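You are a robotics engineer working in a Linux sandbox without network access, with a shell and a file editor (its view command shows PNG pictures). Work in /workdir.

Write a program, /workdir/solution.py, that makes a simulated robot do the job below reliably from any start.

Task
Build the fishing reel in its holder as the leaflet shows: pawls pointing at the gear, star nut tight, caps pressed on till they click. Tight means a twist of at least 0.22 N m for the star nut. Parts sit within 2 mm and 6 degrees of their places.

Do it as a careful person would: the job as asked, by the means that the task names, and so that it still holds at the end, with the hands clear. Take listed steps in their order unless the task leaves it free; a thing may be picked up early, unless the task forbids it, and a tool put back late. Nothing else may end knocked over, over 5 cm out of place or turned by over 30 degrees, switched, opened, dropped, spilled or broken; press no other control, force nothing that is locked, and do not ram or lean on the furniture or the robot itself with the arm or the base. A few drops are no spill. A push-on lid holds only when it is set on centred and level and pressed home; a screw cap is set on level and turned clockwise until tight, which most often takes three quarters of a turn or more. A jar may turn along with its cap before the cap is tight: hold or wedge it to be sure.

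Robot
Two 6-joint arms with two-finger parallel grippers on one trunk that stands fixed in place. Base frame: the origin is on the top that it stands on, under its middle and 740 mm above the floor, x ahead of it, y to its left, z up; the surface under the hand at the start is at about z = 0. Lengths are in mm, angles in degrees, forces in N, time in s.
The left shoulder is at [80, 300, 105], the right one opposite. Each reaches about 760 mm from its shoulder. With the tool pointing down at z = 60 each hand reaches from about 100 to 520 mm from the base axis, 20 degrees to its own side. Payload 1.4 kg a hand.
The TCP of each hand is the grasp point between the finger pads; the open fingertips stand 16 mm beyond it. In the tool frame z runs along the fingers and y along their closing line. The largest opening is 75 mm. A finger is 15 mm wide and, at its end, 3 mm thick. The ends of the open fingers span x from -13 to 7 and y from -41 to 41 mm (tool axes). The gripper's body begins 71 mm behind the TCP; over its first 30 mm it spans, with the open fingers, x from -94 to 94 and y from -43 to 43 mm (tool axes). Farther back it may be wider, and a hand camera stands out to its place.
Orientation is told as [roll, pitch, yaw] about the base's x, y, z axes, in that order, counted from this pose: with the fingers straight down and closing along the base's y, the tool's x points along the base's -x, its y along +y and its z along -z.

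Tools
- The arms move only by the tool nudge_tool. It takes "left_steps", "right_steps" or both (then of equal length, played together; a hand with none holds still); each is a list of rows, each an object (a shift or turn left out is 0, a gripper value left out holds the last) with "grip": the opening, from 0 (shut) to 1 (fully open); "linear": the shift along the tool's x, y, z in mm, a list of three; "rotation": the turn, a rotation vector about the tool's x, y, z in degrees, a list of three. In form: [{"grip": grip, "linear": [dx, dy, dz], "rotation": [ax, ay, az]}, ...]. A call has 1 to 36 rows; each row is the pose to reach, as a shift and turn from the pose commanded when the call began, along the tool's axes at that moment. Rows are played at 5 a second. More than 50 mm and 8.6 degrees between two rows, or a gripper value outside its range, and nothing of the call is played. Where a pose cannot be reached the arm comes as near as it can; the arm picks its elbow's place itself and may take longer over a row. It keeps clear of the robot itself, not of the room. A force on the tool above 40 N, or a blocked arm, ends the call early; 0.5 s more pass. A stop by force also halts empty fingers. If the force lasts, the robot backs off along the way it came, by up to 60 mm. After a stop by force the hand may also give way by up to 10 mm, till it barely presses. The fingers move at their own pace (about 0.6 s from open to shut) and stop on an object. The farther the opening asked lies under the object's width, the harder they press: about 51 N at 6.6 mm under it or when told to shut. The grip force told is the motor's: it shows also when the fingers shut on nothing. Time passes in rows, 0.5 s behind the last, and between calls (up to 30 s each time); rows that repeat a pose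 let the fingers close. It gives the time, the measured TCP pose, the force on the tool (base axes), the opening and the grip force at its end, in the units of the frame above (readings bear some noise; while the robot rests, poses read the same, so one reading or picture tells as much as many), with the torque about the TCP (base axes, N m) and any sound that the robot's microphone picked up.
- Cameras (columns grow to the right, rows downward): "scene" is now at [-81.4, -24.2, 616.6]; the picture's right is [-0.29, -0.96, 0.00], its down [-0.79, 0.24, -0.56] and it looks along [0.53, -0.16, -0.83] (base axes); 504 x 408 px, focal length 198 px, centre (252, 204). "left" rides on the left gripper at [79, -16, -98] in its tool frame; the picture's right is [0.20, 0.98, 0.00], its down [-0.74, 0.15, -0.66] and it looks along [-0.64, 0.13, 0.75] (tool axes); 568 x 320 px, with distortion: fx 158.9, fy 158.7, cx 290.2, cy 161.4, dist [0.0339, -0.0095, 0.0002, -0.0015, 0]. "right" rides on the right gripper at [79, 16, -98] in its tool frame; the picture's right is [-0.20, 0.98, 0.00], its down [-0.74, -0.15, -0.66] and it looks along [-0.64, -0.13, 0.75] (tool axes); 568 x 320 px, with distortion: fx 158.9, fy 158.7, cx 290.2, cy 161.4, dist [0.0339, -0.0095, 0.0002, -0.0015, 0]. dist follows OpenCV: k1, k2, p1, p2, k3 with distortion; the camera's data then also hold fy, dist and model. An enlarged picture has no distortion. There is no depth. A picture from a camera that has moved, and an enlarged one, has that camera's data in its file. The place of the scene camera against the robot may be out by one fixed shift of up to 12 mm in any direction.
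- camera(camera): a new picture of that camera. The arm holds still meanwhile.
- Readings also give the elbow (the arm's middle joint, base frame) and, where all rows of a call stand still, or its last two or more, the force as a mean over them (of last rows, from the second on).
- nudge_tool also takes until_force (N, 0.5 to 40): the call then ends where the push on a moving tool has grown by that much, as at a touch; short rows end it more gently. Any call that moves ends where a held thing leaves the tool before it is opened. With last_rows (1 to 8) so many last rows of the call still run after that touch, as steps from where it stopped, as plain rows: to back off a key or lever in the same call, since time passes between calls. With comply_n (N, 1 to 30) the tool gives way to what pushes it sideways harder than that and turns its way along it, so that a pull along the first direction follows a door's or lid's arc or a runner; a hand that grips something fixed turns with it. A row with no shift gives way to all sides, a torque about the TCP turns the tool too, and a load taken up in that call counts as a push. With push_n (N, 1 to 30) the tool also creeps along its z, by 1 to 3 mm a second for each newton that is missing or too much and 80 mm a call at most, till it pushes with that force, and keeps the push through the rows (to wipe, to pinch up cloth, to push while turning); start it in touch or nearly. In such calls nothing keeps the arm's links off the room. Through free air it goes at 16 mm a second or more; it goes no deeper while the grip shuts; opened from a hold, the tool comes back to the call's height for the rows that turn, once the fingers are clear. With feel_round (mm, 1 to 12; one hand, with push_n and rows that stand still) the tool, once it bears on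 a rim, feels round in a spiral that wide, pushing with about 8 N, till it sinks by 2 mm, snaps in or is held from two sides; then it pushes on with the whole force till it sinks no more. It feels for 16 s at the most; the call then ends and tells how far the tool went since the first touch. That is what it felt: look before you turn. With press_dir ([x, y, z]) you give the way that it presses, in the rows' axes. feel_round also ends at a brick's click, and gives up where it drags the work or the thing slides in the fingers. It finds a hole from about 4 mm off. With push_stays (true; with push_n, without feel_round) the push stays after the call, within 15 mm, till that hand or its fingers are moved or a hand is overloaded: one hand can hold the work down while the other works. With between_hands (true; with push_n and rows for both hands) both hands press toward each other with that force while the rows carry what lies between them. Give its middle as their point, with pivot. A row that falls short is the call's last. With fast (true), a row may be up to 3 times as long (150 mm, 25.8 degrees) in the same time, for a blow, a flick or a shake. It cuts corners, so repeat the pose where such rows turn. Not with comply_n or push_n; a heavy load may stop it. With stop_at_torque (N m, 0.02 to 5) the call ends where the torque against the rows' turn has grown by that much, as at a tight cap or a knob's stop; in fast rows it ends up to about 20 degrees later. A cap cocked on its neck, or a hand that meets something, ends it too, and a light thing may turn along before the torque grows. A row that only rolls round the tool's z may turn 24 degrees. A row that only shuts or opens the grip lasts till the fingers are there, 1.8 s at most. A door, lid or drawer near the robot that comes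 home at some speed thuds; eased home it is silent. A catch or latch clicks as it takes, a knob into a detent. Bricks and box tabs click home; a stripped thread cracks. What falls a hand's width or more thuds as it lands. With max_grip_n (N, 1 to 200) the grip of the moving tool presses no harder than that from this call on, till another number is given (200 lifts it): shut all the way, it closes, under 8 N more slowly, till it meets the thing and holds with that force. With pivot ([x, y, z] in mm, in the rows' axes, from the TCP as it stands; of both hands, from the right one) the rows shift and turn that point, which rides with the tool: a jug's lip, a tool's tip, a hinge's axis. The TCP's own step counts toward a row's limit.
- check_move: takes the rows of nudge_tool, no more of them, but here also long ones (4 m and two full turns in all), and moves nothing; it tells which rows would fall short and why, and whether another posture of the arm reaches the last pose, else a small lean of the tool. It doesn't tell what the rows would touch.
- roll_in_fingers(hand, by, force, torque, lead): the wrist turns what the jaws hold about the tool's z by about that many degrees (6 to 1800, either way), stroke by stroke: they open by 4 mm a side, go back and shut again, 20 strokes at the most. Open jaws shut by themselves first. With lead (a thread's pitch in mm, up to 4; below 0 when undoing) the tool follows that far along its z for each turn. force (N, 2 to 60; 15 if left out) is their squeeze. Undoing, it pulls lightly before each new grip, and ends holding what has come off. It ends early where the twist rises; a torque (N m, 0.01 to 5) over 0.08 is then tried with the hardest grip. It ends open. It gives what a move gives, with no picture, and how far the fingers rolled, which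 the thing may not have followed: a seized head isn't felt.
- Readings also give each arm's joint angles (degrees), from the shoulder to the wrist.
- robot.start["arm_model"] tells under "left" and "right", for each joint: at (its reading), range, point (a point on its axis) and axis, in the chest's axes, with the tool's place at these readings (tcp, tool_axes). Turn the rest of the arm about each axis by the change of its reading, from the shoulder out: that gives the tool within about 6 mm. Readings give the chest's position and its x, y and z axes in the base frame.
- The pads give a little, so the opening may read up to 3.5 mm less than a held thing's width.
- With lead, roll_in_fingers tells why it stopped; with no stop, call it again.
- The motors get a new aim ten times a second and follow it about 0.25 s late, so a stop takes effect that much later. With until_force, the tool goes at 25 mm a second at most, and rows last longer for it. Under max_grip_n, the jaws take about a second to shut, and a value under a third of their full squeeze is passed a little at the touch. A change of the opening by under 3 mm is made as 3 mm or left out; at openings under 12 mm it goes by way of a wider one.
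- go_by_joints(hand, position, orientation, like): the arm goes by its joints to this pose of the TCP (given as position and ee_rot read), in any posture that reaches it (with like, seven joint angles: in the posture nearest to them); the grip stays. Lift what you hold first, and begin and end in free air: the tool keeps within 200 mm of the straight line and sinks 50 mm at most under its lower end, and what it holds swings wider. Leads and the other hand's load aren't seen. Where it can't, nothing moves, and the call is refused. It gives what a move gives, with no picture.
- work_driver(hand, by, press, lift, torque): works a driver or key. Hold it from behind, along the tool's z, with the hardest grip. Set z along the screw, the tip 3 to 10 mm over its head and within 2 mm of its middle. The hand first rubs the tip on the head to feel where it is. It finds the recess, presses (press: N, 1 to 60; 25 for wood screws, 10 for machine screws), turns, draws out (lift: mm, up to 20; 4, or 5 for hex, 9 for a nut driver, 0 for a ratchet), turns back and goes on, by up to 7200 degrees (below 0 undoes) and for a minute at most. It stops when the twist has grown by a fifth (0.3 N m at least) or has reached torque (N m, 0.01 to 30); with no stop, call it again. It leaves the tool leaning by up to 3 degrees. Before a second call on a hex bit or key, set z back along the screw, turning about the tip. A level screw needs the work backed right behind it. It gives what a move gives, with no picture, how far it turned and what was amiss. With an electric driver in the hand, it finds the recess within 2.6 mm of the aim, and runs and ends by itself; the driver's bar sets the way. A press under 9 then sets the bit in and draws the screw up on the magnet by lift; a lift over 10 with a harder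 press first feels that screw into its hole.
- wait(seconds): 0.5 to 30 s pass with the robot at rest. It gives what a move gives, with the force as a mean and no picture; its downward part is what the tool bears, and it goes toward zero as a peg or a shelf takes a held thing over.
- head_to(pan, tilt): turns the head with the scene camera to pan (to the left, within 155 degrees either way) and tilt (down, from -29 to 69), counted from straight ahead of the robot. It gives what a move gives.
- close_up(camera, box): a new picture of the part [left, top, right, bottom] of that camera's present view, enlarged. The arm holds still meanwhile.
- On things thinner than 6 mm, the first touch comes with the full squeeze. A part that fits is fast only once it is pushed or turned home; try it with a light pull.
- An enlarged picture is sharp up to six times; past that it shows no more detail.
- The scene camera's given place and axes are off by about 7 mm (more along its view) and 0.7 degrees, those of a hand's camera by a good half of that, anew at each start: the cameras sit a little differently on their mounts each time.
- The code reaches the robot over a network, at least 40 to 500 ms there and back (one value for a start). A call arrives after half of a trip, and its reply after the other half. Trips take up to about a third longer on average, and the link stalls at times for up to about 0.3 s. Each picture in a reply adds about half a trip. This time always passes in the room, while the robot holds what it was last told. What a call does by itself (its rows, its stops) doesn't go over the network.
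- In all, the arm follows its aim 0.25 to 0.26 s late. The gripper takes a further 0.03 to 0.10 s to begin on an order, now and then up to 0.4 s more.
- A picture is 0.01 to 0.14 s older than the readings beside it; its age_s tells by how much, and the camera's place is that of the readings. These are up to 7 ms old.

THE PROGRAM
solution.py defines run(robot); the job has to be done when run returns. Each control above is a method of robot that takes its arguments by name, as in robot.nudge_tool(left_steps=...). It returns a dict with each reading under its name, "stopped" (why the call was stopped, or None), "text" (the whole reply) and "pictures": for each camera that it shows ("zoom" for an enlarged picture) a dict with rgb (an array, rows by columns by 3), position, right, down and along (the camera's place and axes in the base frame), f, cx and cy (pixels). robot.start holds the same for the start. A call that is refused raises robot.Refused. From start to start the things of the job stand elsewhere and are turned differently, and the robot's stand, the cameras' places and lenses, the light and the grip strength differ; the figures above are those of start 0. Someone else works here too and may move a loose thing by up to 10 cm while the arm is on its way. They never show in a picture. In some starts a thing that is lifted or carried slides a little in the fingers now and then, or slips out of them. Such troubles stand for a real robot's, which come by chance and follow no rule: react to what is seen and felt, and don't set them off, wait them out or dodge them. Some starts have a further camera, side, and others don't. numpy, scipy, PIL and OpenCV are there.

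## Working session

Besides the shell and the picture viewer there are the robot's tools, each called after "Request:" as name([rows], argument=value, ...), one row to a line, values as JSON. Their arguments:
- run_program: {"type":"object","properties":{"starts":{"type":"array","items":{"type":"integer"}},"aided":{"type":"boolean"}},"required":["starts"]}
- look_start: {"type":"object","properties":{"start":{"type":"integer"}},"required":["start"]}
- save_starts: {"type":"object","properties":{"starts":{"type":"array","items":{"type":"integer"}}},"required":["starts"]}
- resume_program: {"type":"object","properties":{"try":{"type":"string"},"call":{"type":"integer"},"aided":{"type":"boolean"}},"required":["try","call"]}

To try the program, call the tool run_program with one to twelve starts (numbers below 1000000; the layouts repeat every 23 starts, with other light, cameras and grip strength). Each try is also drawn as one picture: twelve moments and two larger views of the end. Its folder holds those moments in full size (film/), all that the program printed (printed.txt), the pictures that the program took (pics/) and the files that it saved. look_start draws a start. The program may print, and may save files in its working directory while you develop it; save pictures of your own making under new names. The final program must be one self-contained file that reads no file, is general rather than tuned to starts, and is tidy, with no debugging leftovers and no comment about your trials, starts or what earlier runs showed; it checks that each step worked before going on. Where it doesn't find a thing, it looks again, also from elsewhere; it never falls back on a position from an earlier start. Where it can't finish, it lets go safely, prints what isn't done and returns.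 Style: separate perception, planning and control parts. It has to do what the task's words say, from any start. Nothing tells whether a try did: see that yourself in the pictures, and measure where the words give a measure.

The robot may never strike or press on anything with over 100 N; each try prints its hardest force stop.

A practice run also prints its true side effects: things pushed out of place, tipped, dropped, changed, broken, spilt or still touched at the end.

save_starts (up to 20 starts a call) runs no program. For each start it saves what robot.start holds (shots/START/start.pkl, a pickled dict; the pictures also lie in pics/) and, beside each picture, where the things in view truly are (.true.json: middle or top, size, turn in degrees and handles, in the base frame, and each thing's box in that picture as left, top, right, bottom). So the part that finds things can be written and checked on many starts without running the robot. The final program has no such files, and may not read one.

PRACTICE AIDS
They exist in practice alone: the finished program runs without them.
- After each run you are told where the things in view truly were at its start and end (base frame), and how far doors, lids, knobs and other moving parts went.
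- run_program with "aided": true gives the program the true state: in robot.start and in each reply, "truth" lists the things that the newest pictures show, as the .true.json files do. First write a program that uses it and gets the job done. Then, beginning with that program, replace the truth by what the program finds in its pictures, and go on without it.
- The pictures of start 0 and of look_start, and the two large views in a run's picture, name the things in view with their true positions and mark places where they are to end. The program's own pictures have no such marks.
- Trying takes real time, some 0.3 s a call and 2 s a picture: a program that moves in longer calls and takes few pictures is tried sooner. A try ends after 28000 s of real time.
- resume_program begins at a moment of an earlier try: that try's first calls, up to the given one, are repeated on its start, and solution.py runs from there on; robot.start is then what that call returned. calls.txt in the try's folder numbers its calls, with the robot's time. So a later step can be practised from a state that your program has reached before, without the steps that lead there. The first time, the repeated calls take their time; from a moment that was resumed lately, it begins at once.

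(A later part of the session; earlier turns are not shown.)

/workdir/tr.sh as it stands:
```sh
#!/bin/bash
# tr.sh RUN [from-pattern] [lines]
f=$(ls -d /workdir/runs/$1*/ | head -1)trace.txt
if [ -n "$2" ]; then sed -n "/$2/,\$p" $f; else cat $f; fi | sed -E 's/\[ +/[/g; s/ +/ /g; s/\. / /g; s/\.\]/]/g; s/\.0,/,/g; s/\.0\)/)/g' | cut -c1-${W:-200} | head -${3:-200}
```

View /workdir/start0/pics/000_scene.png

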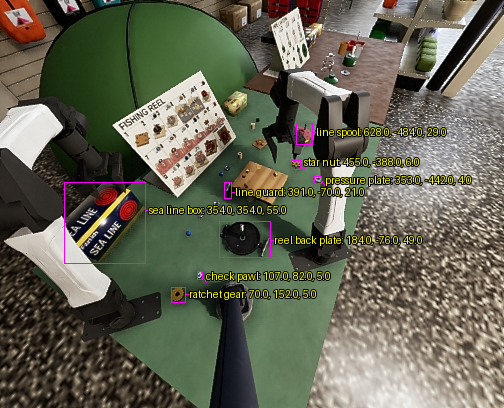

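```bash
cd /workdir && W=170 ./tr.sh 022 "FIT 10" 400 | grep -v TRUTH | head -110
```

```text
 634.2 ==== FIT 10 star nut call 510 cpu 32
 634.2 travel right [[254, -197, 136], [237, -430, 144], [371, -529, 144]]
 641.2 round #154 ['spindle cap 0.67 [371.8 -537.7]', 'handle 0.49 [419.3 -618.5]', 'line guard 0.39 [529.8 -450.4]'] err [-0.1 0.5 -1.2 0.4 -1 -0.7 -4.5 0.5 -0.3]
 641.2 travel right [[193, -363, 145]]
 645.3 follow #155 holder ok 0.50 35 tool [1.3 1.5 0.4] [0.3 -0.2 -0 ] thing [-0.4 -0.5] -3.50
 645.3 follow #156 handle ok 0.58 89 tool [0.1 0.4 -0.7] [0.1 0.1 -0 ] thing [0.5 -4.7] -0.00
 645.3 round #157 ['holder 0.64 [285.5 -181.8]', 'handle 0.54 [354.1 -451.7]', 'star nut 0.45 [188.3 -408.4]', 'line guard 0.32 [254.4 -259.6]', 'pawl 0.32 [283.9 -278.2]
 645.3 plan star nut ('right', np.float64(0.8), 10)
 645.3 travel right [[173, -376, 80]]
 649.1 round #158 ['star nut 0.45 [188.7 -409.8]'] err [-0.1 0.4 -1.2 0.5 -0.6 -0.6 -3.3 1.1 -0.7]
 649.1 plan star nut ('right', np.float64(0.8), 10)
 649.1 PICK right star nut [188.7 -409.8 0 ] r 169 way -52 lean 10 spare 6.00
 649.1 travel right [[188, -407, 37]]
 652.4 follow #159 star nut ok 0.61 473 tool [0.3 0.2 -0.4] [0.1 -0 -0 ] thing [-1.1 -0.4] -0.00
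 653.6 slide [-0.3 -0.9 -3.6] miss [0.9 0.1 0.3] 0.40 F [1.5 -0.8 1 ] tip z 15.31
 653.6 follow #160 star nut ok 0.62 471 tool [-0 -0.2 0.2] [0.1 0 0 ] thing [0 0.2] 0.10
 655.3 slide [-0.8 0.4 -10 ] miss [-0.6 1 -0.8] 0.40 F [1 -0.3 0.1] tip z 4.71
 656.7 slide [0.6 -0.9 -7.2] miss [-0.7 1.1 5.5] 0.30 F [1 1.2 9.4] tip z 3.02
 656.7 felt 3.01
 658.1 closed 43.00 55.80
 659.6 slide [0 0 12] miss [-0.6 0.5 -0.1] 0.20 F [-0.7 0.8 -0.7] load z 11.95
 659.6 held #161 star nut 0.55 gap 42.60 d [0.8 -0.1 0.4] [-0.1 -0.6 0.5]
 659.6 travel right [[185, -407, 170], [287, -181, 170], [287, -181, 148]]
 667.2 held #162 star nut 0.50 gap 42.60 d [0.1 -0.1 0.1] [-0.1 0.1 -0.4]
 667.2 follow #163 holder ok 0.68 281 tool [-0.2 -1.3 2.6] [-0.2 0 -1.1] thing [-0 0] 1.70
 667.2 follow #164 back plate ok 0.66 362 tool [0.2 0.2 -0.2] [-0.1 -0 0 ] thing [-0.8 -0.6] -0.80
 667.2 follow #165 back plate ok 0.56 124 tool [0.1 0 -0.2] [-0 0 0] thing [0.1 -0.1] -0.00
 669.4 slide [-0.4 1 -9.6] miss [-0.9 -0 0.1] 0.30 F [1.7 0.9 0.2] load z 123.09
 669.4 held #166 star nut 0.51 gap 42.60 d [0 -0 0.1] [0 0.1 0 ]
 669.4 follow #167 holder ok 0.69 288 tool [-0.2 -0.2 0.4] [-0 -0 -0.2] thing [-0 0] 0.40
 669.4 follow #168 back plate ok 0.69 349 tool [0 0 -0.2] [-0 -0 0] thing [-0.1 0.2] -0.20
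 669.4 follow #169 back plate ok 0.68 60 tool [-0 0 -0.2] [-0 -0 0] thing [0.6 -0.2] 0.00
 671.1 slide [1.5 0.1 -4.6] miss [-0.9 0.1 -0.7] 0.20 F [0.6 -0.7 -0.6] load z 117.81
 671.1 held #170 star nut 0.50 gap 42.60 d [-0.1 0 0.1] [-0.1 0.1 0 ]
 671.1 follow #171 holder ok 0.70 288 tool [-0.3 -0.1 0.3] [-0 0 -0] thing [0.1 0 ] 0.10
 671.1 follow #172 back plate ok 0.68 349 tool [0.1 0 -0.1] [-0 -0 -0] thing [-0.5 0.2] 0.00
 671.1 follow #173 back plate ok 0.40 55 tool [0.2 0.4 -0 ] [-0.1 0 -0 ] thing [-1.1 -3 ] -0.00
 672.9 slide [-0.6 -3.2 0.1] miss [-1.2 0.7 -0.6] 0.20 F [-0.8 0.2 -0.8] load z 117.38
 673.9 slide [1.2 -0.7 0.6] miss [-1.2 -0.2 -1 ] 0.30 F [-1.8 0 -1.4] load z 116.96
 674.9 slide [1.1 0.2 1 ] miss [0.7 -0.2 0.4] 0.40 F [-1.5 -0.4 -1.5] load z 118.37
 675.9 slide [-0.7 0.1 -0.4] miss [0.5 0.6 -0.2] 0.10 F [2.4 1.3 1 ] load z 117.76
 677.5 slide [-0.5 -0.6 -8.8] miss [1.1 1.2 1.5] 0.50 F [1.5 1.2 1.2] load z 110.45
 677.5 STROKE 0 range 90 z 110.45 total 0
 678.6 slide [-1 -1.1 -1 ] miss [-0.5 0.4 -4.5] 0.30 F [0 0.6 -1.4] load z 104.96 push 5.00
 680.8 turn 45.00 hand 44.84 z 104.40 xy [0.2 0.4] tilt 0.11 F [-2.6 -2.2 -0.8] tq 0.11 ft 0.04 gap 42.60
 683.0 turn 90.00 hand 89.52 z 104.10 xy [-0.4 0.5] tilt 0.23 F [-2.4 -0.4 -1.2] tq 0.14 ft 0.08 gap 42.60
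 687.0 slide [-0.3 -1.2 0.6] miss [1.2 -0.6 0.9] 0.30 F [1 0.6 0.6] tip z 107.69
 694.8 follow #175 holder ok 0.72 360 tool [-0.2 2.7 -0 ] [0.6 -0.1 0.1] thing [0 -0] 0.00
 694.8 follow #176 back plate ok 0.49 404 tool [-0 -0.2 -0.3] [0 -0 -0] thing [-0.8 1.9] 1.40
 694.8 follow #177 back plate ok 0.36 283 tool [-0.3 -0 -0.3] [0 -0.2 0.1] thing [-1.1 0.2] -0.90
 694.8 MEASURE #178 star nut 0.61 362 (array([0.1, 0.6, -1.7]), -0.2, 0.7) rival 0.18
 696.8 slide [-0.9 -0.5 -2.7] miss [0.5 0.2 1.6] 0.30 F [-0.5 -0.6 1.1] tip z 105.70
 697.8 slide [-0.4 -0.2 -1.6] miss [-0.6 0.6 -0.3] 0.20 F [0.1 -0.6 1.7] tip z 103.93
 699.2 closed 42.60 55.90
 699.2 STROKE 1 range 200 z 102.72 total 90.00
 700.2 slide [-0.4 -0.7 -1 ] miss [0.2 0.7 0.7] 0.20 F [1.5 1.7 7.2] load z 102.42 push 5.00
 702.5 turn 45.00 hand 44.60 z 101.77 xy [0.2 1.2] tilt 0.24 F [4.7 2.8 3 ] tq 0.30 ft 0.04 gap 42.60
 704.7 turn 90.00 hand 89.30 z 101.29 xy [0.4 1.4] tilt 0.29 F [6.6 2.3 4 ] tq 0.28 ft 0.03 gap 42.60
 706.9 turn 135.00 hand 134.31 z 101.22 xy [1.4 1.3] tilt 0.27 F [-7.3 -5.3 -4.8] tq 0.28 ft 0.08 gap 42.60
 709.1 turn 180.00 hand 179.81 z 100.69 xy [2.5 0.3] tilt 0.64 F [-4.9 -2.3 -2.9] tq 0.28 ft 0.06 gap 42.60
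 710.5 turn 200.00 hand -160.29 z 100.65 xy [2.4 -0.2] tilt 0.57 F [-6.4 -2.5 -3.7] tq 0.39 ft 0.05 gap 42.60
 714.1 slide [-2.5 0.5 2.6] miss [0.3 -0.3 0 ] 0.20 F [-1.6 -0.5 -0.5] tip z 103.54
 720.1 follow #180 holder ok 0.76 345 tool [0.6 -0.9 0.8] [0 -0 -0.2] thing [-0 0] 0.10
 720.1 follow #181 back plate ok 0.56 451 tool [-0.1 0.1 -0 ] [-0 -0 0] thing [0.7 0.1] -0.40
 720.1 follow #182 back plate ok 0.45 324 tool [-0.1 0.1 0 ] [-0.1 -0.1 -0 ] thing [0 -0.1] 0.10
 720.1 MEASURE #183 star nut 0.60 381 (array([0.3, -0.5, 2.5]), 1.3, 1.2) rival 0.19
 722.1 slide [0.5 0.5 0.8] miss [0.5 -0.3 0.1] 0.20 F [1.5 0.8 -0.2] tip z 105.10
 723.5 closed 42.60 56.30
 723.5 STROKE 2 range 200 z 103.57 total 290.00
 724.6 slide [-0.1 -0.1 -1 ] miss [-0.2 0.6 0.3] 0.10 F [0.7 0.7 6.6] load z 102.87 push 5.00
 728.4 turn 100.00 hand 99.40 z 101.50 xy [0.5 1.2] tilt 0.17 F [3.2 0.2 2.6] tq 0.16 ft 0.03 gap 42.60
 732.2 turn 200.00 hand -160.40 z 101.22 xy [2.4 -0.2] tilt 0.59 F [-6.4 -2.6 -3.6] tq 0.43 ft 0.04 gap 42.60
 735.8 slide [-1.8 -0.9 1 ] miss [-0.7 0.1 -0.5] 0.10 F [-1 -0.2 -0.8] tip z 103.52
 741.8 follow #185 holder ok 0.79 409 tool [0.3 -0.7 -0.1] [0 0.1 -0 ] thing [-0 0] 0.00
 741.8 follow #186 back plate ok 0.58 478 tool [0 -0 -0.2] [0 0 -0] thing [0.2 0.8] 0.20
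 741.8 follow #187 back plate ok 0.50 357 tool [0.1 -0.1 -0.2] [0.1 0 0.1] thing [0 -0.2] -0.50
 741.8 MEASURE #188 star nut 0.58 368 (array([-0.3, 0.4, 0.5]), -0, 0.8) rival 0.00
 743.8 slide [0.1 1.3 1 ] miss [-0.3 -0.6 -0.6] 0.20 F [0.2 -0.4 -1.2] tip z 102.94
 745.7 closed 42.60 55.80
 745.7 STROKE 3 range 200 z 102.05 total 490.00
 746.8 slide [0.2 0.1 -1 ] miss [-0.6 0.1 0.5] 0.20 F [0.1 -0.1 6.5] load z 101.54 push 5.00
 750.6 turn 100.00 hand 99.41 z 100.46 xy [0.9 -0.3] tilt 0.25 F [-4.3 -1.7 -1.9] tq 0.21 ft 0.03 gap 42.60
 754.4 turn 200.00 hand -160.30 z 100.18 xy [1.3 -0.9] tilt 0.45 F [-7.6 -1.4 -4.4] tq 0.44 ft 0.06 gap 42.60
 757.9 slide [-2.2 0.4 1.6] miss [0.3 0.5 1.1] 0.10 F [0.2 -0.4 -1 ] tip z 104.55
 765.8 follow #190 holder ok 0.73 368 tool [-0.6 1.5 0.6] [0.3 0.1 0.1] thing [0 -0] -0.10
 765.8 follow #191 back plate ok 0.52 389 tool [-0.1 0.1 -0.3] [-0 -0 0] thing [-0.3 -0 ] -0.30
 765.8 follow #192 back plate ok 0.36 253 tool [0.1 -0.1 0 ] [0 0 -0] thing [-0.3 0.1] 0.30
 765.8 MEASURE #193 star nut 0.60 373 (array([0.1, -0.2, 0.2]), -0.7, 1.1) rival 0.00
 767.7 slide [0.8 -2.6 -1.1] miss [-1.2 -1.1 -1 ] 0.20 F [1.1 0 1.6] tip z 101.62
 768.7 slide [1.2 1.1 1 ] miss [-0.4 -0.7 -1.3] 0.40 F [-0.8 -0.6 -1.3] tip z 101.35
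 770.1 closed 42.60 55.40
 770.1 STROKE 4 range 200 z 101.20 total 690.00
 771.2 slide [-0.1 -0.1 -1 ] miss [-0.4 0.4 0.6] 0.30 F [0.2 1.9 7.8] load z 100.80 push 5.00
 775.0 turn 100.00 hand 99.20 z 99.48 xy [0.5 1.9] tilt 0.37 F [4.2 1.5 3.1] tq 0.25 ft 0.03 gap 42.60
 778.8 turn 200.00 hand -160.69 z 99.24 xy [2.8 -0.2] tilt 0.81 F [-6 -2.8 -3.6] tq 0.44 ft 0.06 gap 42.60
 782.3 slide [-2.3 -0.6 1.6] miss [1.7 0.9 1.4] 0.40 F [-1.5 0.3 -0.8] tip z 103.45
 788.3 follow #195 holder ok 0.76 356 tool [0.9 -1.2 -0 ] [-0.1 -0 -0.1] thing [-0 0] 0.10
 788.3 follow #196 back plate ok 0.57 450 tool [0 -0 -0.2] [0 0 0] thing [0.2 0.1] -0.30
 788.3 follow #197 back plate ok 0.49 323 tool [0.1 -0.1 0 ] [0 0 -0.1] thing [-0.2 0.3] 0.40
 788.3 MEASURE #198 star nut 0.60 353 (array([-0.1, 0.1, 0.7]), 1, 1) rival 0.00
 790.2 slide [-1.3 0.9 -1.1] miss [-0.9 -0.1 0.2] 0.40 F [0.1 0.8 0.1] tip z 101.97
 791.2 slide [0.8 0.2 -0.2] miss [-0.3 -0.1 -0.1] 0.10 F [-0.9 -0.8 -1 ] tip z 101.70
 792.7 closed 42.60 56.30
 792.7 STROKE 5 range 200 z 100.29 total 890.00
 793.7 slide [0.1 0.1 -1 ] miss [-0.7 0.4 0.3] 0.10 F [0.6 0.7 7.9] load z 99.58 push 5.00
 797.5 turn 100.00 hand 99.61 z 98.69 xy [1.8 0.3] tilt 0.18 F [2.2 1.9 2 ] tq 0.13 ft 0.05 gap 42.60
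 801.4 turn 200.00 hand -159.69 z 98.56 xy [3.3 -3.1] tilt 0.86 F [-5.7 0.1 -2.9] tq 0.31 ft 0.06 gap 42.60
 804.9 slide [-3.4 2.5 1.8] miss [1.3 -0.5 -0.3] 0.20 F [-1.6 -1.1 -0.9] tip z 101.32
 810.9 follow #200 holder ok 0.77 345 tool [-0.1 -0.3 0.4] [-0.1 0 0 ] thing [-0 -0] -0.00
 810.9 follow #201 back plate ok 0.58 482 tool [0 0.1 -0.3] [-0 0 -0] thing [0.1 -0.1] 0.20
```

```bash
cd /workdir && W=170 ./tr.sh 022 "STROKE 10 " 400 | grep -v "slide" | head -120; tail -30 runs/022_start24/printed.txt
```

```text
 959.1 STROKE 10 range 185 z 95.83 total 1890.00
 960.1 TRUTH star nut (285, -180, 102) -118.00
 961.2 turn 2.00 hand 1.60 z 95.31 xy [0.1 0.3] tilt 0.08 F [4.8 2.2 2.3] tq 0.33 ft 0.04 gap 42.60
 961.2 TRUTH star nut (285, -180, 102) -120.00
 962.4 turn 4.00 hand 3.80 z 95.38 xy [-0.1 -0.1] tilt 0.17 F [4.1 2 1.9] tq 0.28 ft 0.04 gap 42.60
 962.4 TRUTH star nut (285, -180, 102) -122.00
 963.6 turn 6.00 hand 5.20 z 95.37 xy [0.1 -0.2] tilt 0.04 F [5.9 3.6 3.1] tq 0.45 ft 0.09 gap 42.60
 963.6 TRUTH star nut (285, -180, 102) -124.00
 964.8 turn 8.00 hand 7.60 z 95.33 xy [0.1 -0.3] tilt 0.21 F [4.9 2.4 2.4] tq 0.33 ft 0.07 gap 42.60
 964.8 TRUTH star nut (285, -180, 102) -125.00
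 966.0 turn 10.00 hand 8.90 z 95.31 xy [0.2 -0.4] tilt 0.11 F [5.2 3.5 2.8] tq 0.47 ft 0.06 gap 42.60
 966.0 TRUTH star nut (284, -180, 102) -125.00
 966.0 TRUTH star nut (284, -180, 102) -128.00
 967.2 turn 12.00 hand 11.60 z 95.28 xy [0.3 -0.3] tilt 0.16 F [4.8 2.5 2.4] tq 0.33 ft 0.05 gap 42.60
 967.2 TRUTH reel back plate (288, -180, 67) -90.00
 967.2 TRUTH star nut (284, -180, 102) -130.00
 968.4 turn 14.00 hand 13.50 z 95.25 xy [0.2 -0.2] tilt 0.23 F [4 1.8 1.9] tq 0.31 ft 0.04 gap 42.60
 968.4 TRUTH star nut (284, -180, 102) -132.00
 969.6 turn 16.00 hand 15.60 z 95.22 xy [0.2 -0.1] tilt 0.21 F [3.9 1.7 1.8] tq 0.28 ft 0.07 gap 42.60
 969.6 TRUTH star nut (284, -180, 102) -134.00
 970.8 turn 18.00 hand 17.60 z 95.20 xy [0.2 -0.1] tilt 0.28 F [3.5 1.3 1.6] tq 0.26 ft 0.04 gap 42.60
 970.8 TRUTH star nut (284, -180, 102) -135.00
 972.0 turn 20.00 hand 18.90 z 95.19 xy [0.3 -0.2] tilt 0.17 F [3.1 1.1 0.9] tq 0.36 ft 0.05 gap 42.60
 972.0 TRUTH star nut (284, -180, 102) -138.00
 973.2 turn 22.00 hand 21.00 z 95.16 xy [0.3 -0.1] tilt 0.15 F [5.3 2.6 2.6] tq 0.41 ft 0.06 gap 42.60
 973.2 TRUTH star nut (284, -180, 102) -140.00
 974.4 turn 24.00 hand 23.50 z 95.13 xy [0.4 -0.3] tilt 0.21 F [4.2 1.9 2 ] tq 0.29 ft 0.07 gap 42.60
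 974.4 TRUTH star nut (284, -180, 102) -142.00
 975.6 turn 26.00 hand 25.60 z 95.10 xy [0.4 -0.3] tilt 0.18 F [4.2 2 2 ] tq 0.27 ft 0.07 gap 42.60
 975.6 TRUTH star nut (284, -180, 102) -144.00
 976.8 turn 28.00 hand 27.30 z 95.08 xy [0.5 -0.3] tilt 0.16 F [4.5 2.2 2.2] tq 0.32 ft 0.07 gap 42.60
 976.8 TRUTH star nut (284, -180, 102) -146.00
 978.1 turn 30.00 hand 29.20 z 95.06 xy [0.5 -0.2] tilt 0.14 F [4.6 2.2 2.2] tq 0.33 ft 0.06 gap 42.60
 978.1 TRUTH star nut (284, -180, 102) -148.00
 979.3 turn 32.00 hand 31.20 z 95.04 xy [0.6 -0.3] tilt 0.04 F [4.5 2.9 2.3] tq 0.33 ft 0.05 gap 42.60
 979.3 TRUTH star nut (284, -180, 102) -149.00
 980.5 turn 34.00 hand 33.00 z 95.02 xy [0.6 -0.3] tilt 0.10 F [4.7 2.5 2.3] tq 0.36 ft 0.06 gap 42.60
 980.5 TRUTH star nut (284, -180, 102) -152.00
 981.7 turn 36.00 hand 35.50 z 94.99 xy [0.6 -0.2] tilt 0.16 F [3.9 2.9 2.1] tq 0.25 ft 0.08 gap 42.60
 981.7 TRUTH star nut (284, -180, 102) -154.00
 982.9 turn 38.00 hand 37.10 z 94.98 xy [0.7 -0.3] tilt 0.09 F [4.5 2.6 1.8] tq 0.32 ft 0.05 gap 42.60
 982.9 TRUTH ball bearing (284, -180, 68) 44.00 tilt 1
 982.9 TRUTH star nut (284, -180, 102) -156.00
 984.1 turn 40.00 hand 39.30 z 94.96 xy [0.8 -0.4] tilt 0.11 F [5.2 3.2 2.8] tq 0.30 ft 0.07 gap 42.60
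 984.1 TRUTH cork washer (284, -180, 74) -32.00
 984.1 TRUTH star nut (284, -180, 102) -158.00
 985.4 turn 42.00 hand 41.50 z 95.01 xy [0.7 -0.3] tilt 0.19 F [2.6 1.5 1.4] tq 0.22 ft 0.06 gap 42.60
 985.4 TRUTH star nut (284, -180, 102) -160.00
 986.6 turn 44.00 hand 43.30 z 95.11 xy [0.7 -0.4] tilt 0.24 F [-5.5 -4.2 -3.8] tq 0.13 ft 0.05 gap 42.60
 986.6 TRUTH star nut (284, -180, 102) -162.00
 987.8 turn 46.00 hand 45.10 z 94.90 xy [0.6 -0.2] tilt 0.17 F [-0 -0.2 -1.5] tq 0.24 ft 0.06 gap 42.60
 987.8 TRUTH star nut (284, -180, 102) -164.00
 989.0 turn 48.00 hand 47.20 z 94.98 xy [0.7 -0.4] tilt 0.19 F [6.1 3.7 3.4] tq 0.29 ft 0.07 gap 42.60
 989.0 TRUTH star nut (284, -180, 102) -166.00
 990.2 turn 50.00 hand 49.30 z 94.96 xy [0.8 -0.4] tilt 0.22 F [6.2 3.7 3.5] tq 0.26 ft 0.08 gap 42.60
 990.2 TRUTH star nut (284, -180, 102) -168.00
 991.4 turn 52.00 hand 51.20 z 94.84 xy [0.9 -0.5] tilt 0.26 F [6.6 3.8 3.8] tq 0.28 ft 0.05 gap 42.60
 991.4 TRUTH star nut (284, -180, 102) -170.00
 992.6 turn 54.00 hand 53.30 z 94.82 xy [0.8 -0.4] tilt 0.26 F [6.5 3.9 3.7] tq 0.25 ft 0.08 gap 42.60
 992.6 TRUTH ball bearing (284, -180, 38) -60.00
 992.6 TRUTH star nut (284, -180, 102) -172.00
 993.8 turn 56.00 hand 55.50 z 94.91 xy [1 -0.6] tilt 0.43 F [7.7 4.2 4.2] tq 0.22 ft 0.07 gap 42.60
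 993.8 TRUTH star nut (284, -180, 102) -174.00
 995.0 turn 58.00 hand 57.40 z 94.79 xy [0.8 -0.2] tilt 0.42 F [7.9 4.1 4.4] tq 0.22 ft 0.05 gap 42.60
 995.0 TRUTH star nut (284, -180, 102) -176.00
 996.2 turn 60.00 hand 59.30 z 94.78 xy [0.9 -0.3] tilt 0.43 F [7.6 4.4 4.3] tq 0.22 ft 0.04 gap 42.60
 996.2 TRUTH star nut (284, -180, 102) -178.00
 997.4 turn 62.00 hand 61.50 z 94.76 xy [1.2 -0.6] tilt 0.48 F [7.8 4.2 4.3] tq 0.18 ft 0.06 gap 42.60
 997.4 TRUTH star nut (284, -180, 102) -180.00
 998.6 turn 64.00 hand 63.40 z 94.75 xy [1.1 -0.4] tilt 0.48 F [7.9 4.3 4.4] tq 0.18 ft 0.06 gap 42.60
 998.6 TRUTH star nut (284, -180, 102) 178.00
 999.8 turn 66.00 hand 65.40 z 94.73 xy [1 -0.2] tilt 0.51 F [8.2 3.9 4.4] tq 0.18 ft 0.06 gap 42.60
 999.8 TRUTH star nut (284, -180, 102) 176.00
1001.0 turn 68.00 hand 67.30 z 94.72 xy [1.1 -0.3] tilt 0.52 F [8.1 4.2 4.4] tq 0.17 ft 0.02 gap 42.60
1001.0 TRUTH star nut (284, -180, 102) 174.00
1002.2 turn 70.00 hand 69.40 z 94.70 xy [1.3 -0.4] tilt 0.54 F [8 4.2 4.4] tq 0.15 ft 0.09 gap 42.60
1002.2 TRUTH star nut (284, -180, 102) 172.00
1003.4 turn 72.00 hand 71.40 z 94.69 xy [1.4 0.2] tilt 0.56 F [7.6 3.2 4 ] tq 0.15 ft 0.09 gap 42.60
1003.4 TRUTH star nut (284, -180, 102) 170.00
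1004.6 turn 74.00 hand 73.40 z 94.67 xy [1.6 -0.2] tilt 0.48 F [6.5 3.1 3.6] tq 0.14 ft 0.06 gap 42.60
1004.6 TRUTH star nut (284, -180, 102) 168.00
1005.8 turn 76.00 hand 75.20 z 94.64 xy [1.6 -0.2] tilt 0.29 F [3.4 1.6 1.2] tq 0.19 ft 0.04 gap 42.60
1005.8 TRUTH star nut (284, -180, 101) 166.00
1007.0 turn 78.00 hand 77.20 z 94.65 xy [1.3 0 ] tilt 0.52 F [-2.4 -2.1 -2.5] tq 0.26 ft 0.07 gap 42.60
1007.0 TRUTH star nut (284, -180, 101) 164.00
1008.3 turn 80.00 hand 79.10 z 94.53 xy [1.4 -0 ] tilt 0.44 F [-0.4 -1 -3.2] tq 0.25 ft 0.05 gap 42.60
1008.3 TRUTH star nut (284, -180, 101) 162.00
1009.5 turn 82.00 hand 81.40 z 94.50 xy [1.6 -0.4] tilt 0.26 F [-2.4 -1.3 -4.1] tq 0.23 ft 0.02 gap 42.60
1009.5 TRUTH star nut (284, -180, 101) 160.00
1010.7 turn 84.00 hand 83.50 z 94.70 xy [1.6 -0.4] tilt 0.37 F [-6.1 -3 -3.5] tq 0.27 ft 0.04 gap 42.60
1010.7 TRUTH star nut (284, -180, 101) 158.00
1012.1 turn 86.00 hand 85.30 z 94.68 xy [1.6 -0.4] tilt 0.28 F [-6.8 -3.2 -3.7] tq 0.32 ft 0.04 gap 42.60
1012.1 TRUTH star nut (284, -180, 101) 156.00
1013.3 turn 88.00 hand 87.30 z 94.67 xy [1.6 -0.4] tilt 0.29 F [-6.8 -3.1 -3.7] tq 0.33 ft 0.07 gap 42.60
1013.3 TRUTH check pawl (284, -148, 29) -90.00
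1013.3 TRUTH star nut (284, -180, 101) 154.00
1014.5 turn 90.00 hand 89.30 z 94.67 xy [1.8 -0.5] tilt 0.32 F [-7.2 -3.5 -3.9] tq 0.35 ft 0.04 gap 42.60
1014.5 TRUTH star nut (284, -180, 101) 152.00
1015.7 turn 92.00 hand 91.60 z 94.66 xy [1.9 -0.5] tilt 0.33 F [-7.1 -3.2 -3.9] tq 0.31 ft 0.06 gap 42.60
1015.7 TRUTH star nut (284, -180, 101) 150.00
1016.9 turn 94.00 hand 93.50 z 94.66 xy [1.9 -0.5] tilt 0.44 F [-5.9 -2.5 -3.2] tq 0.30 ft 0.03 gap 42.60
1016.9 TRUTH star nut (284, -180, 101) 148.00
1018.1 turn 96.00 hand 95.40 z 94.65 xy [1.9 -0.5] tilt 0.45 F [-5.9 -2.4 -3.2] tq 0.33 ft 0.08 gap 42.60
1018.1 TRUTH star nut (284, -180, 101) 146.00
1019.4 turn 98.00 hand 97.70 z 94.65 xy [2 -0.7] tilt 0.47 F [-5.7 -2 -3 ] tq 0.28 ft 0.06 gap 42.60
1019.4 TRUTH ratchet gear (284, -180, 30) 89.00
1019.4 TRUTH spacer sleeve (284, -180, 89) -117.00
1019.4 TRUTH star nut (284, -180, 101) 144.00
1020.6 turn 100.00 hand 99.60 z 94.56 xy [2 -0.7] tilt 0.67 F [-4.1 -2.1 -2.3] tq 0.27 ft 0.04 gap 42.60
1020.6 TRUTH star nut (284, -180, 101) 142.00
1021.8 turn 102.00 hand 101.40 z 94.45 xy [2 -0.6] tilt 0.59 F [-3.1 -1.8 -3.2] tq 0.28 ft 0.06 gap 42.60
1021.8 TRUTH star nut (284, -180, 101) 140.00
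1023.0 turn 104.00 hand 103.50 z 94.44 xy [1.9 -0.7] tilt 0.52 F [-5.1 -1.8 -2.7] tq 0.32 ft 0.05 gap 42.60
1023.0 TRUTH star nut (284, -180, 101) 138.00
1024.2 turn 106.00 hand 105.60 z 94.54 xy [1.9 -0.7] tilt 0.53 F [-5 -1.6 -2.7] tq 0.30 ft 0.05 gap 42.60
1024.2 TRUTH star nut (284, -180, 101) 136.00
1025.4 turn 108.00 hand 107.40 z 94.52 xy [1.8 -0.8] tilt 0.31 F [-7.5 -2.7 -3.9] tq 0.41 ft 0.09 gap 42.60
1025.4 TRUTH star nut (284, -180, 101) 134.00
1026.6 turn 110.00 hand 109.60 z 94.54 xy [2 -0.9] tilt 0.62 F [-5.1 -2.3 -2.9] tq 0.32 ft 0.04 gap 42.60
1026.6 TRUTH star nut (284, -180, 101) 132.00
325 again: the spool isn't where it was
1528 not done: done
```

```bash
cd /workdir && W=150 ./tr.sh 022 "STROKE 11 " 2000 | grep -v "slide\|follow" | awk '/turn/{print $1,$2,$3,$5,"z",$7,$9,$10,"tq",$(NF-4),"ft",$(NF-2),"gap",$NF;next} /TRUTH (line spool|star nut)/{if($3=="line"||n++%6==0)print;next} /TRUTH/{next} {print}' | sed -n '30,110p'
```

```text
1117.6 TRUTH star nut (284, -180, 101) 9.00
1118.8 turn 50.00 49.10 z 93.87 [-0.2 1.3] tq 0.42 ft 0.05 gap 42.60
1120.0 turn 52.00 51.00 z 93.86 [-0.1 1.3] tq 0.48 ft 0.03 gap 42.60
1121.2 turn 54.00 53.30 z 93.72 [-0.2 1.3] tq 0.38 ft 0.06 gap 42.60
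1122.5 turn 56.00 55.20 z 93.71 [0 1.4] tq 0.41 ft 0.06 gap 42.60
1123.7 turn 58.00 57.20 z 93.68 [0 1.3] tq 0.37 ft 0.07 gap 42.60
1124.9 turn 60.00 59.20 z 93.66 [0.1 1.3] tq 0.39 ft 0.02 gap 42.60
1124.9 TRUTH star nut (284, -180, 101) -3.00
1126.1 turn 62.00 61.00 z 93.75 [0.1 1.4] tq 0.43 ft 0.07 gap 42.60
1127.3 turn 64.00 63.10 z 93.61 [0.2 1.3] tq 0.37 ft 0.12 gap 42.60
1128.5 turn 66.00 64.90 z 93.61 [0.2 1.4] tq 0.46 ft 0.12 gap 42.60
1129.7 turn 68.00 66.60 z 93.59 [0.2 1.3] tq 0.49 ft 0.14 gap 42.60
1130.9 turn 70.00 68.70 z 93.56 [0.2 1.4] tq 0.46 ft 0.14 gap 42.60
1132.1 turn 72.00 70.80 z 93.64 [0.4 1.3] tq 0.41 ft 0.17 gap 42.60
1132.1 TRUTH star nut (284, -180, 101) -14.00
1133.3 turn 74.00 72.20 z 93.53 [0.3 1.4] tq 0.56 ft 0.18 gap 42.60
1134.5 turn 76.00 74.30 z 93.50 [0.4 1.5] tq 0.50 ft 0.21 gap 42.60
1135.7 turn 78.00 76.10 z 93.59 [0.6 1.3] tq 0.55 ft 0.19 gap 42.60
1137.0 turn 80.00 78.10 z 93.67 [0.5 1.5] tq 0.54 ft 0.24 gap 42.60
1138.2 turn 82.00 80.00 z 93.65 [0.6 1.6] tq 0.56 ft 0.31 gap 42.60
1139.4 turn 84.00 81.60 z 93.64 [0.7 1.6] tq 0.63 ft 0.28 gap 42.60
1139.4 TRUTH star nut (284, -180, 101) -25.00
1140.6 turn 86.00 83.70 z 93.62 [0.7 1.5] tq 0.60 ft 0.31 gap 42.60
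1141.8 turn 88.00 85.20 z 93.61 [0.8 1.5] tq 0.69 ft 0.31 gap 42.60
1143.0 turn 90.00 87.70 z 93.59 [0.9 1.5] tq 0.58 ft 0.29 gap 42.60
1144.2 turn 92.00 89.20 z 93.58 [0.9 1.5] tq 0.68 ft 0.25 gap 42.60
1145.4 turn 94.00 89.80 z 93.56 [0.8 1.5] tq 0.87 ft 0.55 gap 42.60
1146.7 turn 96.00 91.60 z 93.55 [0.6 1.1] tq 0.91 ft 0.60 gap 42.60
1147.9 turn 98.00 94.20 z 93.42 [0.7 0.7] tq 0.79 ft 0.51 gap 42.30
1149.2 turn 100.00 97.00 z 93.22 [1.2 1.2] tq 0.67 ft 0.39 gap 42.10
1150.4 turn 102.00 99.90 z 92.98 [1.9 1.9] tq 0.47 ft 0.23 gap 41.90
1150.4 TRUTH line spool (284, -180, 65) 101.00
1152.1 turn 104.00 102.41 z 92.91 [5.4 2.7] tq 0.29 ft 0.27 gap 36.60
1153.3 turn 106.00 103.51 z 92.70 [5.4 2.6] tq 0.48 ft 0.31 gap 36.60
1154.5 turn 108.00 105.31 z 92.60 [5.6 2.5] tq 0.52 ft 0.34 gap 36.60
1154.5 TRUTH star nut (284, -180, 101) -30.00
1155.7 turn 110.00 107.30 z 92.58 [5.4 2.5] tq 0.52 ft 0.35 gap 36.60
1156.9 turn 112.00 108.51 z 92.58 [5.6 2.3] tq 0.65 ft 0.50 gap 36.60
1156.9 TRUTH line spool (284, -179, 65) 101.00
1158.1 turn 114.00 109.10 z 92.48 [5.9 2.8] tq 0.88 ft 0.73 gap 36.60
1159.3 turn 116.00 111.21 z 92.56 [6.6 3.2] tq 0.87 ft 0.66 gap 36.80
1160.5 turn 118.00 113.11 z 92.36 [6.7 3.6] tq 0.86 ft 0.68 gap 36.80
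1161.7 turn 120.00 115.00 z 92.15 [6.9 4 tq 0.88 ft 0.66 gap 36.80
1162.9 turn 122.00 116.71 z 92.15 [7.3 3.8] tq 0.93 ft 0.74 gap 36.80
1164.1 turn 124.00 118.60 z 92.04 [7.6 4.3] tq 0.94 ft 0.81 gap 36.80
1165.3 turn 126.00 120.60 z 91.84 [8.3 4.4] tq 0.95 ft 0.81 gap 36.80
1166.5 turn 128.00 124.10 z 91.72 [8.2 4.4] tq 0.71 ft 0.61 gap 36.80
1167.8 turn 130.00 126.30 z 91.62 [8.5 4.5] tq 0.69 ft 0.54 gap 36.80
1169.0 turn 132.00 128.70 z 91.51 [8.7 4.9] tq 0.64 ft 0.46 gap 36.60
1170.2 turn 134.00 131.30 z 91.71 [8.9 4.9] tq 0.53 ft 0.43 gap 36.30
1171.4 turn 136.00 133.70 z 91.59 [8.7 4.6] tq 0.47 ft 0.27 gap 36.10
1172.6 turn 138.00 136.80 z 91.38 [8.3 4.5] tq 0.32 ft 0.18 gap 35.90
1173.8 turn 140.00 138.69 z 91.49 [8.6 4.8] tq 0.33 ft 0.17 gap 35.40
1175.3 turn 142.00 140.70 z 91.49 [9.1 5 tq 0.32 ft 0.22 gap 35.20
1176.5 turn 144.00 142.29 z 91.48 [9.6 5.1] tq 0.41 ft 0.26 gap 35.00
1176.5 TRUTH line spool (285, -180, 65) 101.00
1177.7 turn 146.00 144.60 z 92.04 [13.8 2 tq 0.39 ft 0.29 gap 23.70
1178.9 turn 148.00 146.10 z 91.73 [14.2 1.7] tq 0.43 ft 0.34 gap 23.70
1178.9 TRUTH line spool (285, -179, 65) 101.00
1180.1 turn 150.00 147.70 z 91.72 [14.2 1.5] tq 0.55 ft 0.32 gap 23.70
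1181.3 turn 152.00 150.09 z 91.98 [14.1 1.4] tq 0.42 ft 0.36 gap 23.70
1182.5 turn 154.00 151.70 z 91.76 [14.1 1.1] tq 0.44 ft 0.32 gap 23.70
1182.5 TRUTH star nut (285, -180, 101) -31.00
1183.7 turn 156.00 153.80 z 91.75 [14.1 0.9] tq 0.46 ft 0.36 gap 23.70
1185.0 turn 158.00 155.30 z 91.84 [14.5 0.7] tq 0.58 ft 0.40 gap 23.70
1186.2 turn 160.00 157.39 z 91.95 [15.2 0.7] tq 0.67 ft 0.38 gap 23.50
1187.3 turn 162.00 159.58 z 91.97 [15.6 0.8] tq 0.61 ft 0.31 gap 23.50
1188.6 turn 164.00 162.18 z 91.96 [16.1 0.5] tq 0.52 ft 0.32 gap 23.20
1189.8 turn 166.00 164.37 z 92.09 [16.5 0.7] tq 0.49 ft 0.29 gap 23.00
1191.0 turn 168.00 166.28 z 91.98 [17.2 0.6] tq 0.46 ft 0.26 gap 22.80
1192.2 turn 170.00 168.28 z 92.20 [17.1 1.2] tq 0.58 ft 0.30 gap 22.50
1193.4 turn 172.00 170.08 z 92.19 [17.9 -0 tq 0.69 ft 0.29 gap 22.30
1194.6 turn 174.00 171.87 z 92.32 [18.4 -0.3] tq 0.68 ft 0.42 gap 22.30
1195.8 turn 176.00 173.07 z 92.23 [18.6 -0.5] tq 0.83 ft 0.49 gap 22.30
1197.0 turn 178.00 174.66 z 92.36 [19 -0.9] tq 0.85 ft 0.60 gap 22.30
1198.2 turn 180.00 176.26 z 92.37 [19 -1.2] tq 0.93 ft 0.69 gap 22.30
1198.2 TRUTH line spool (285, -179, 65) 100.00
1199.4 turn 182.00 178.25 z 92.38 [19.5 -1.6] tq 0.96 ft 0.67 gap 22.30
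1200.6 turn 184.00 -179.46 z 92.51 [20 -2.2] tq 0.88 ft 0.67 gap 22.30
1200.6 TRUTH line spool (285, -179, 65) 102.00
1201.8 turn 186.00 -175.92 z 92.32 [18.5 -7.1] tq 0.61 ft 0.34 gap 7.40
```

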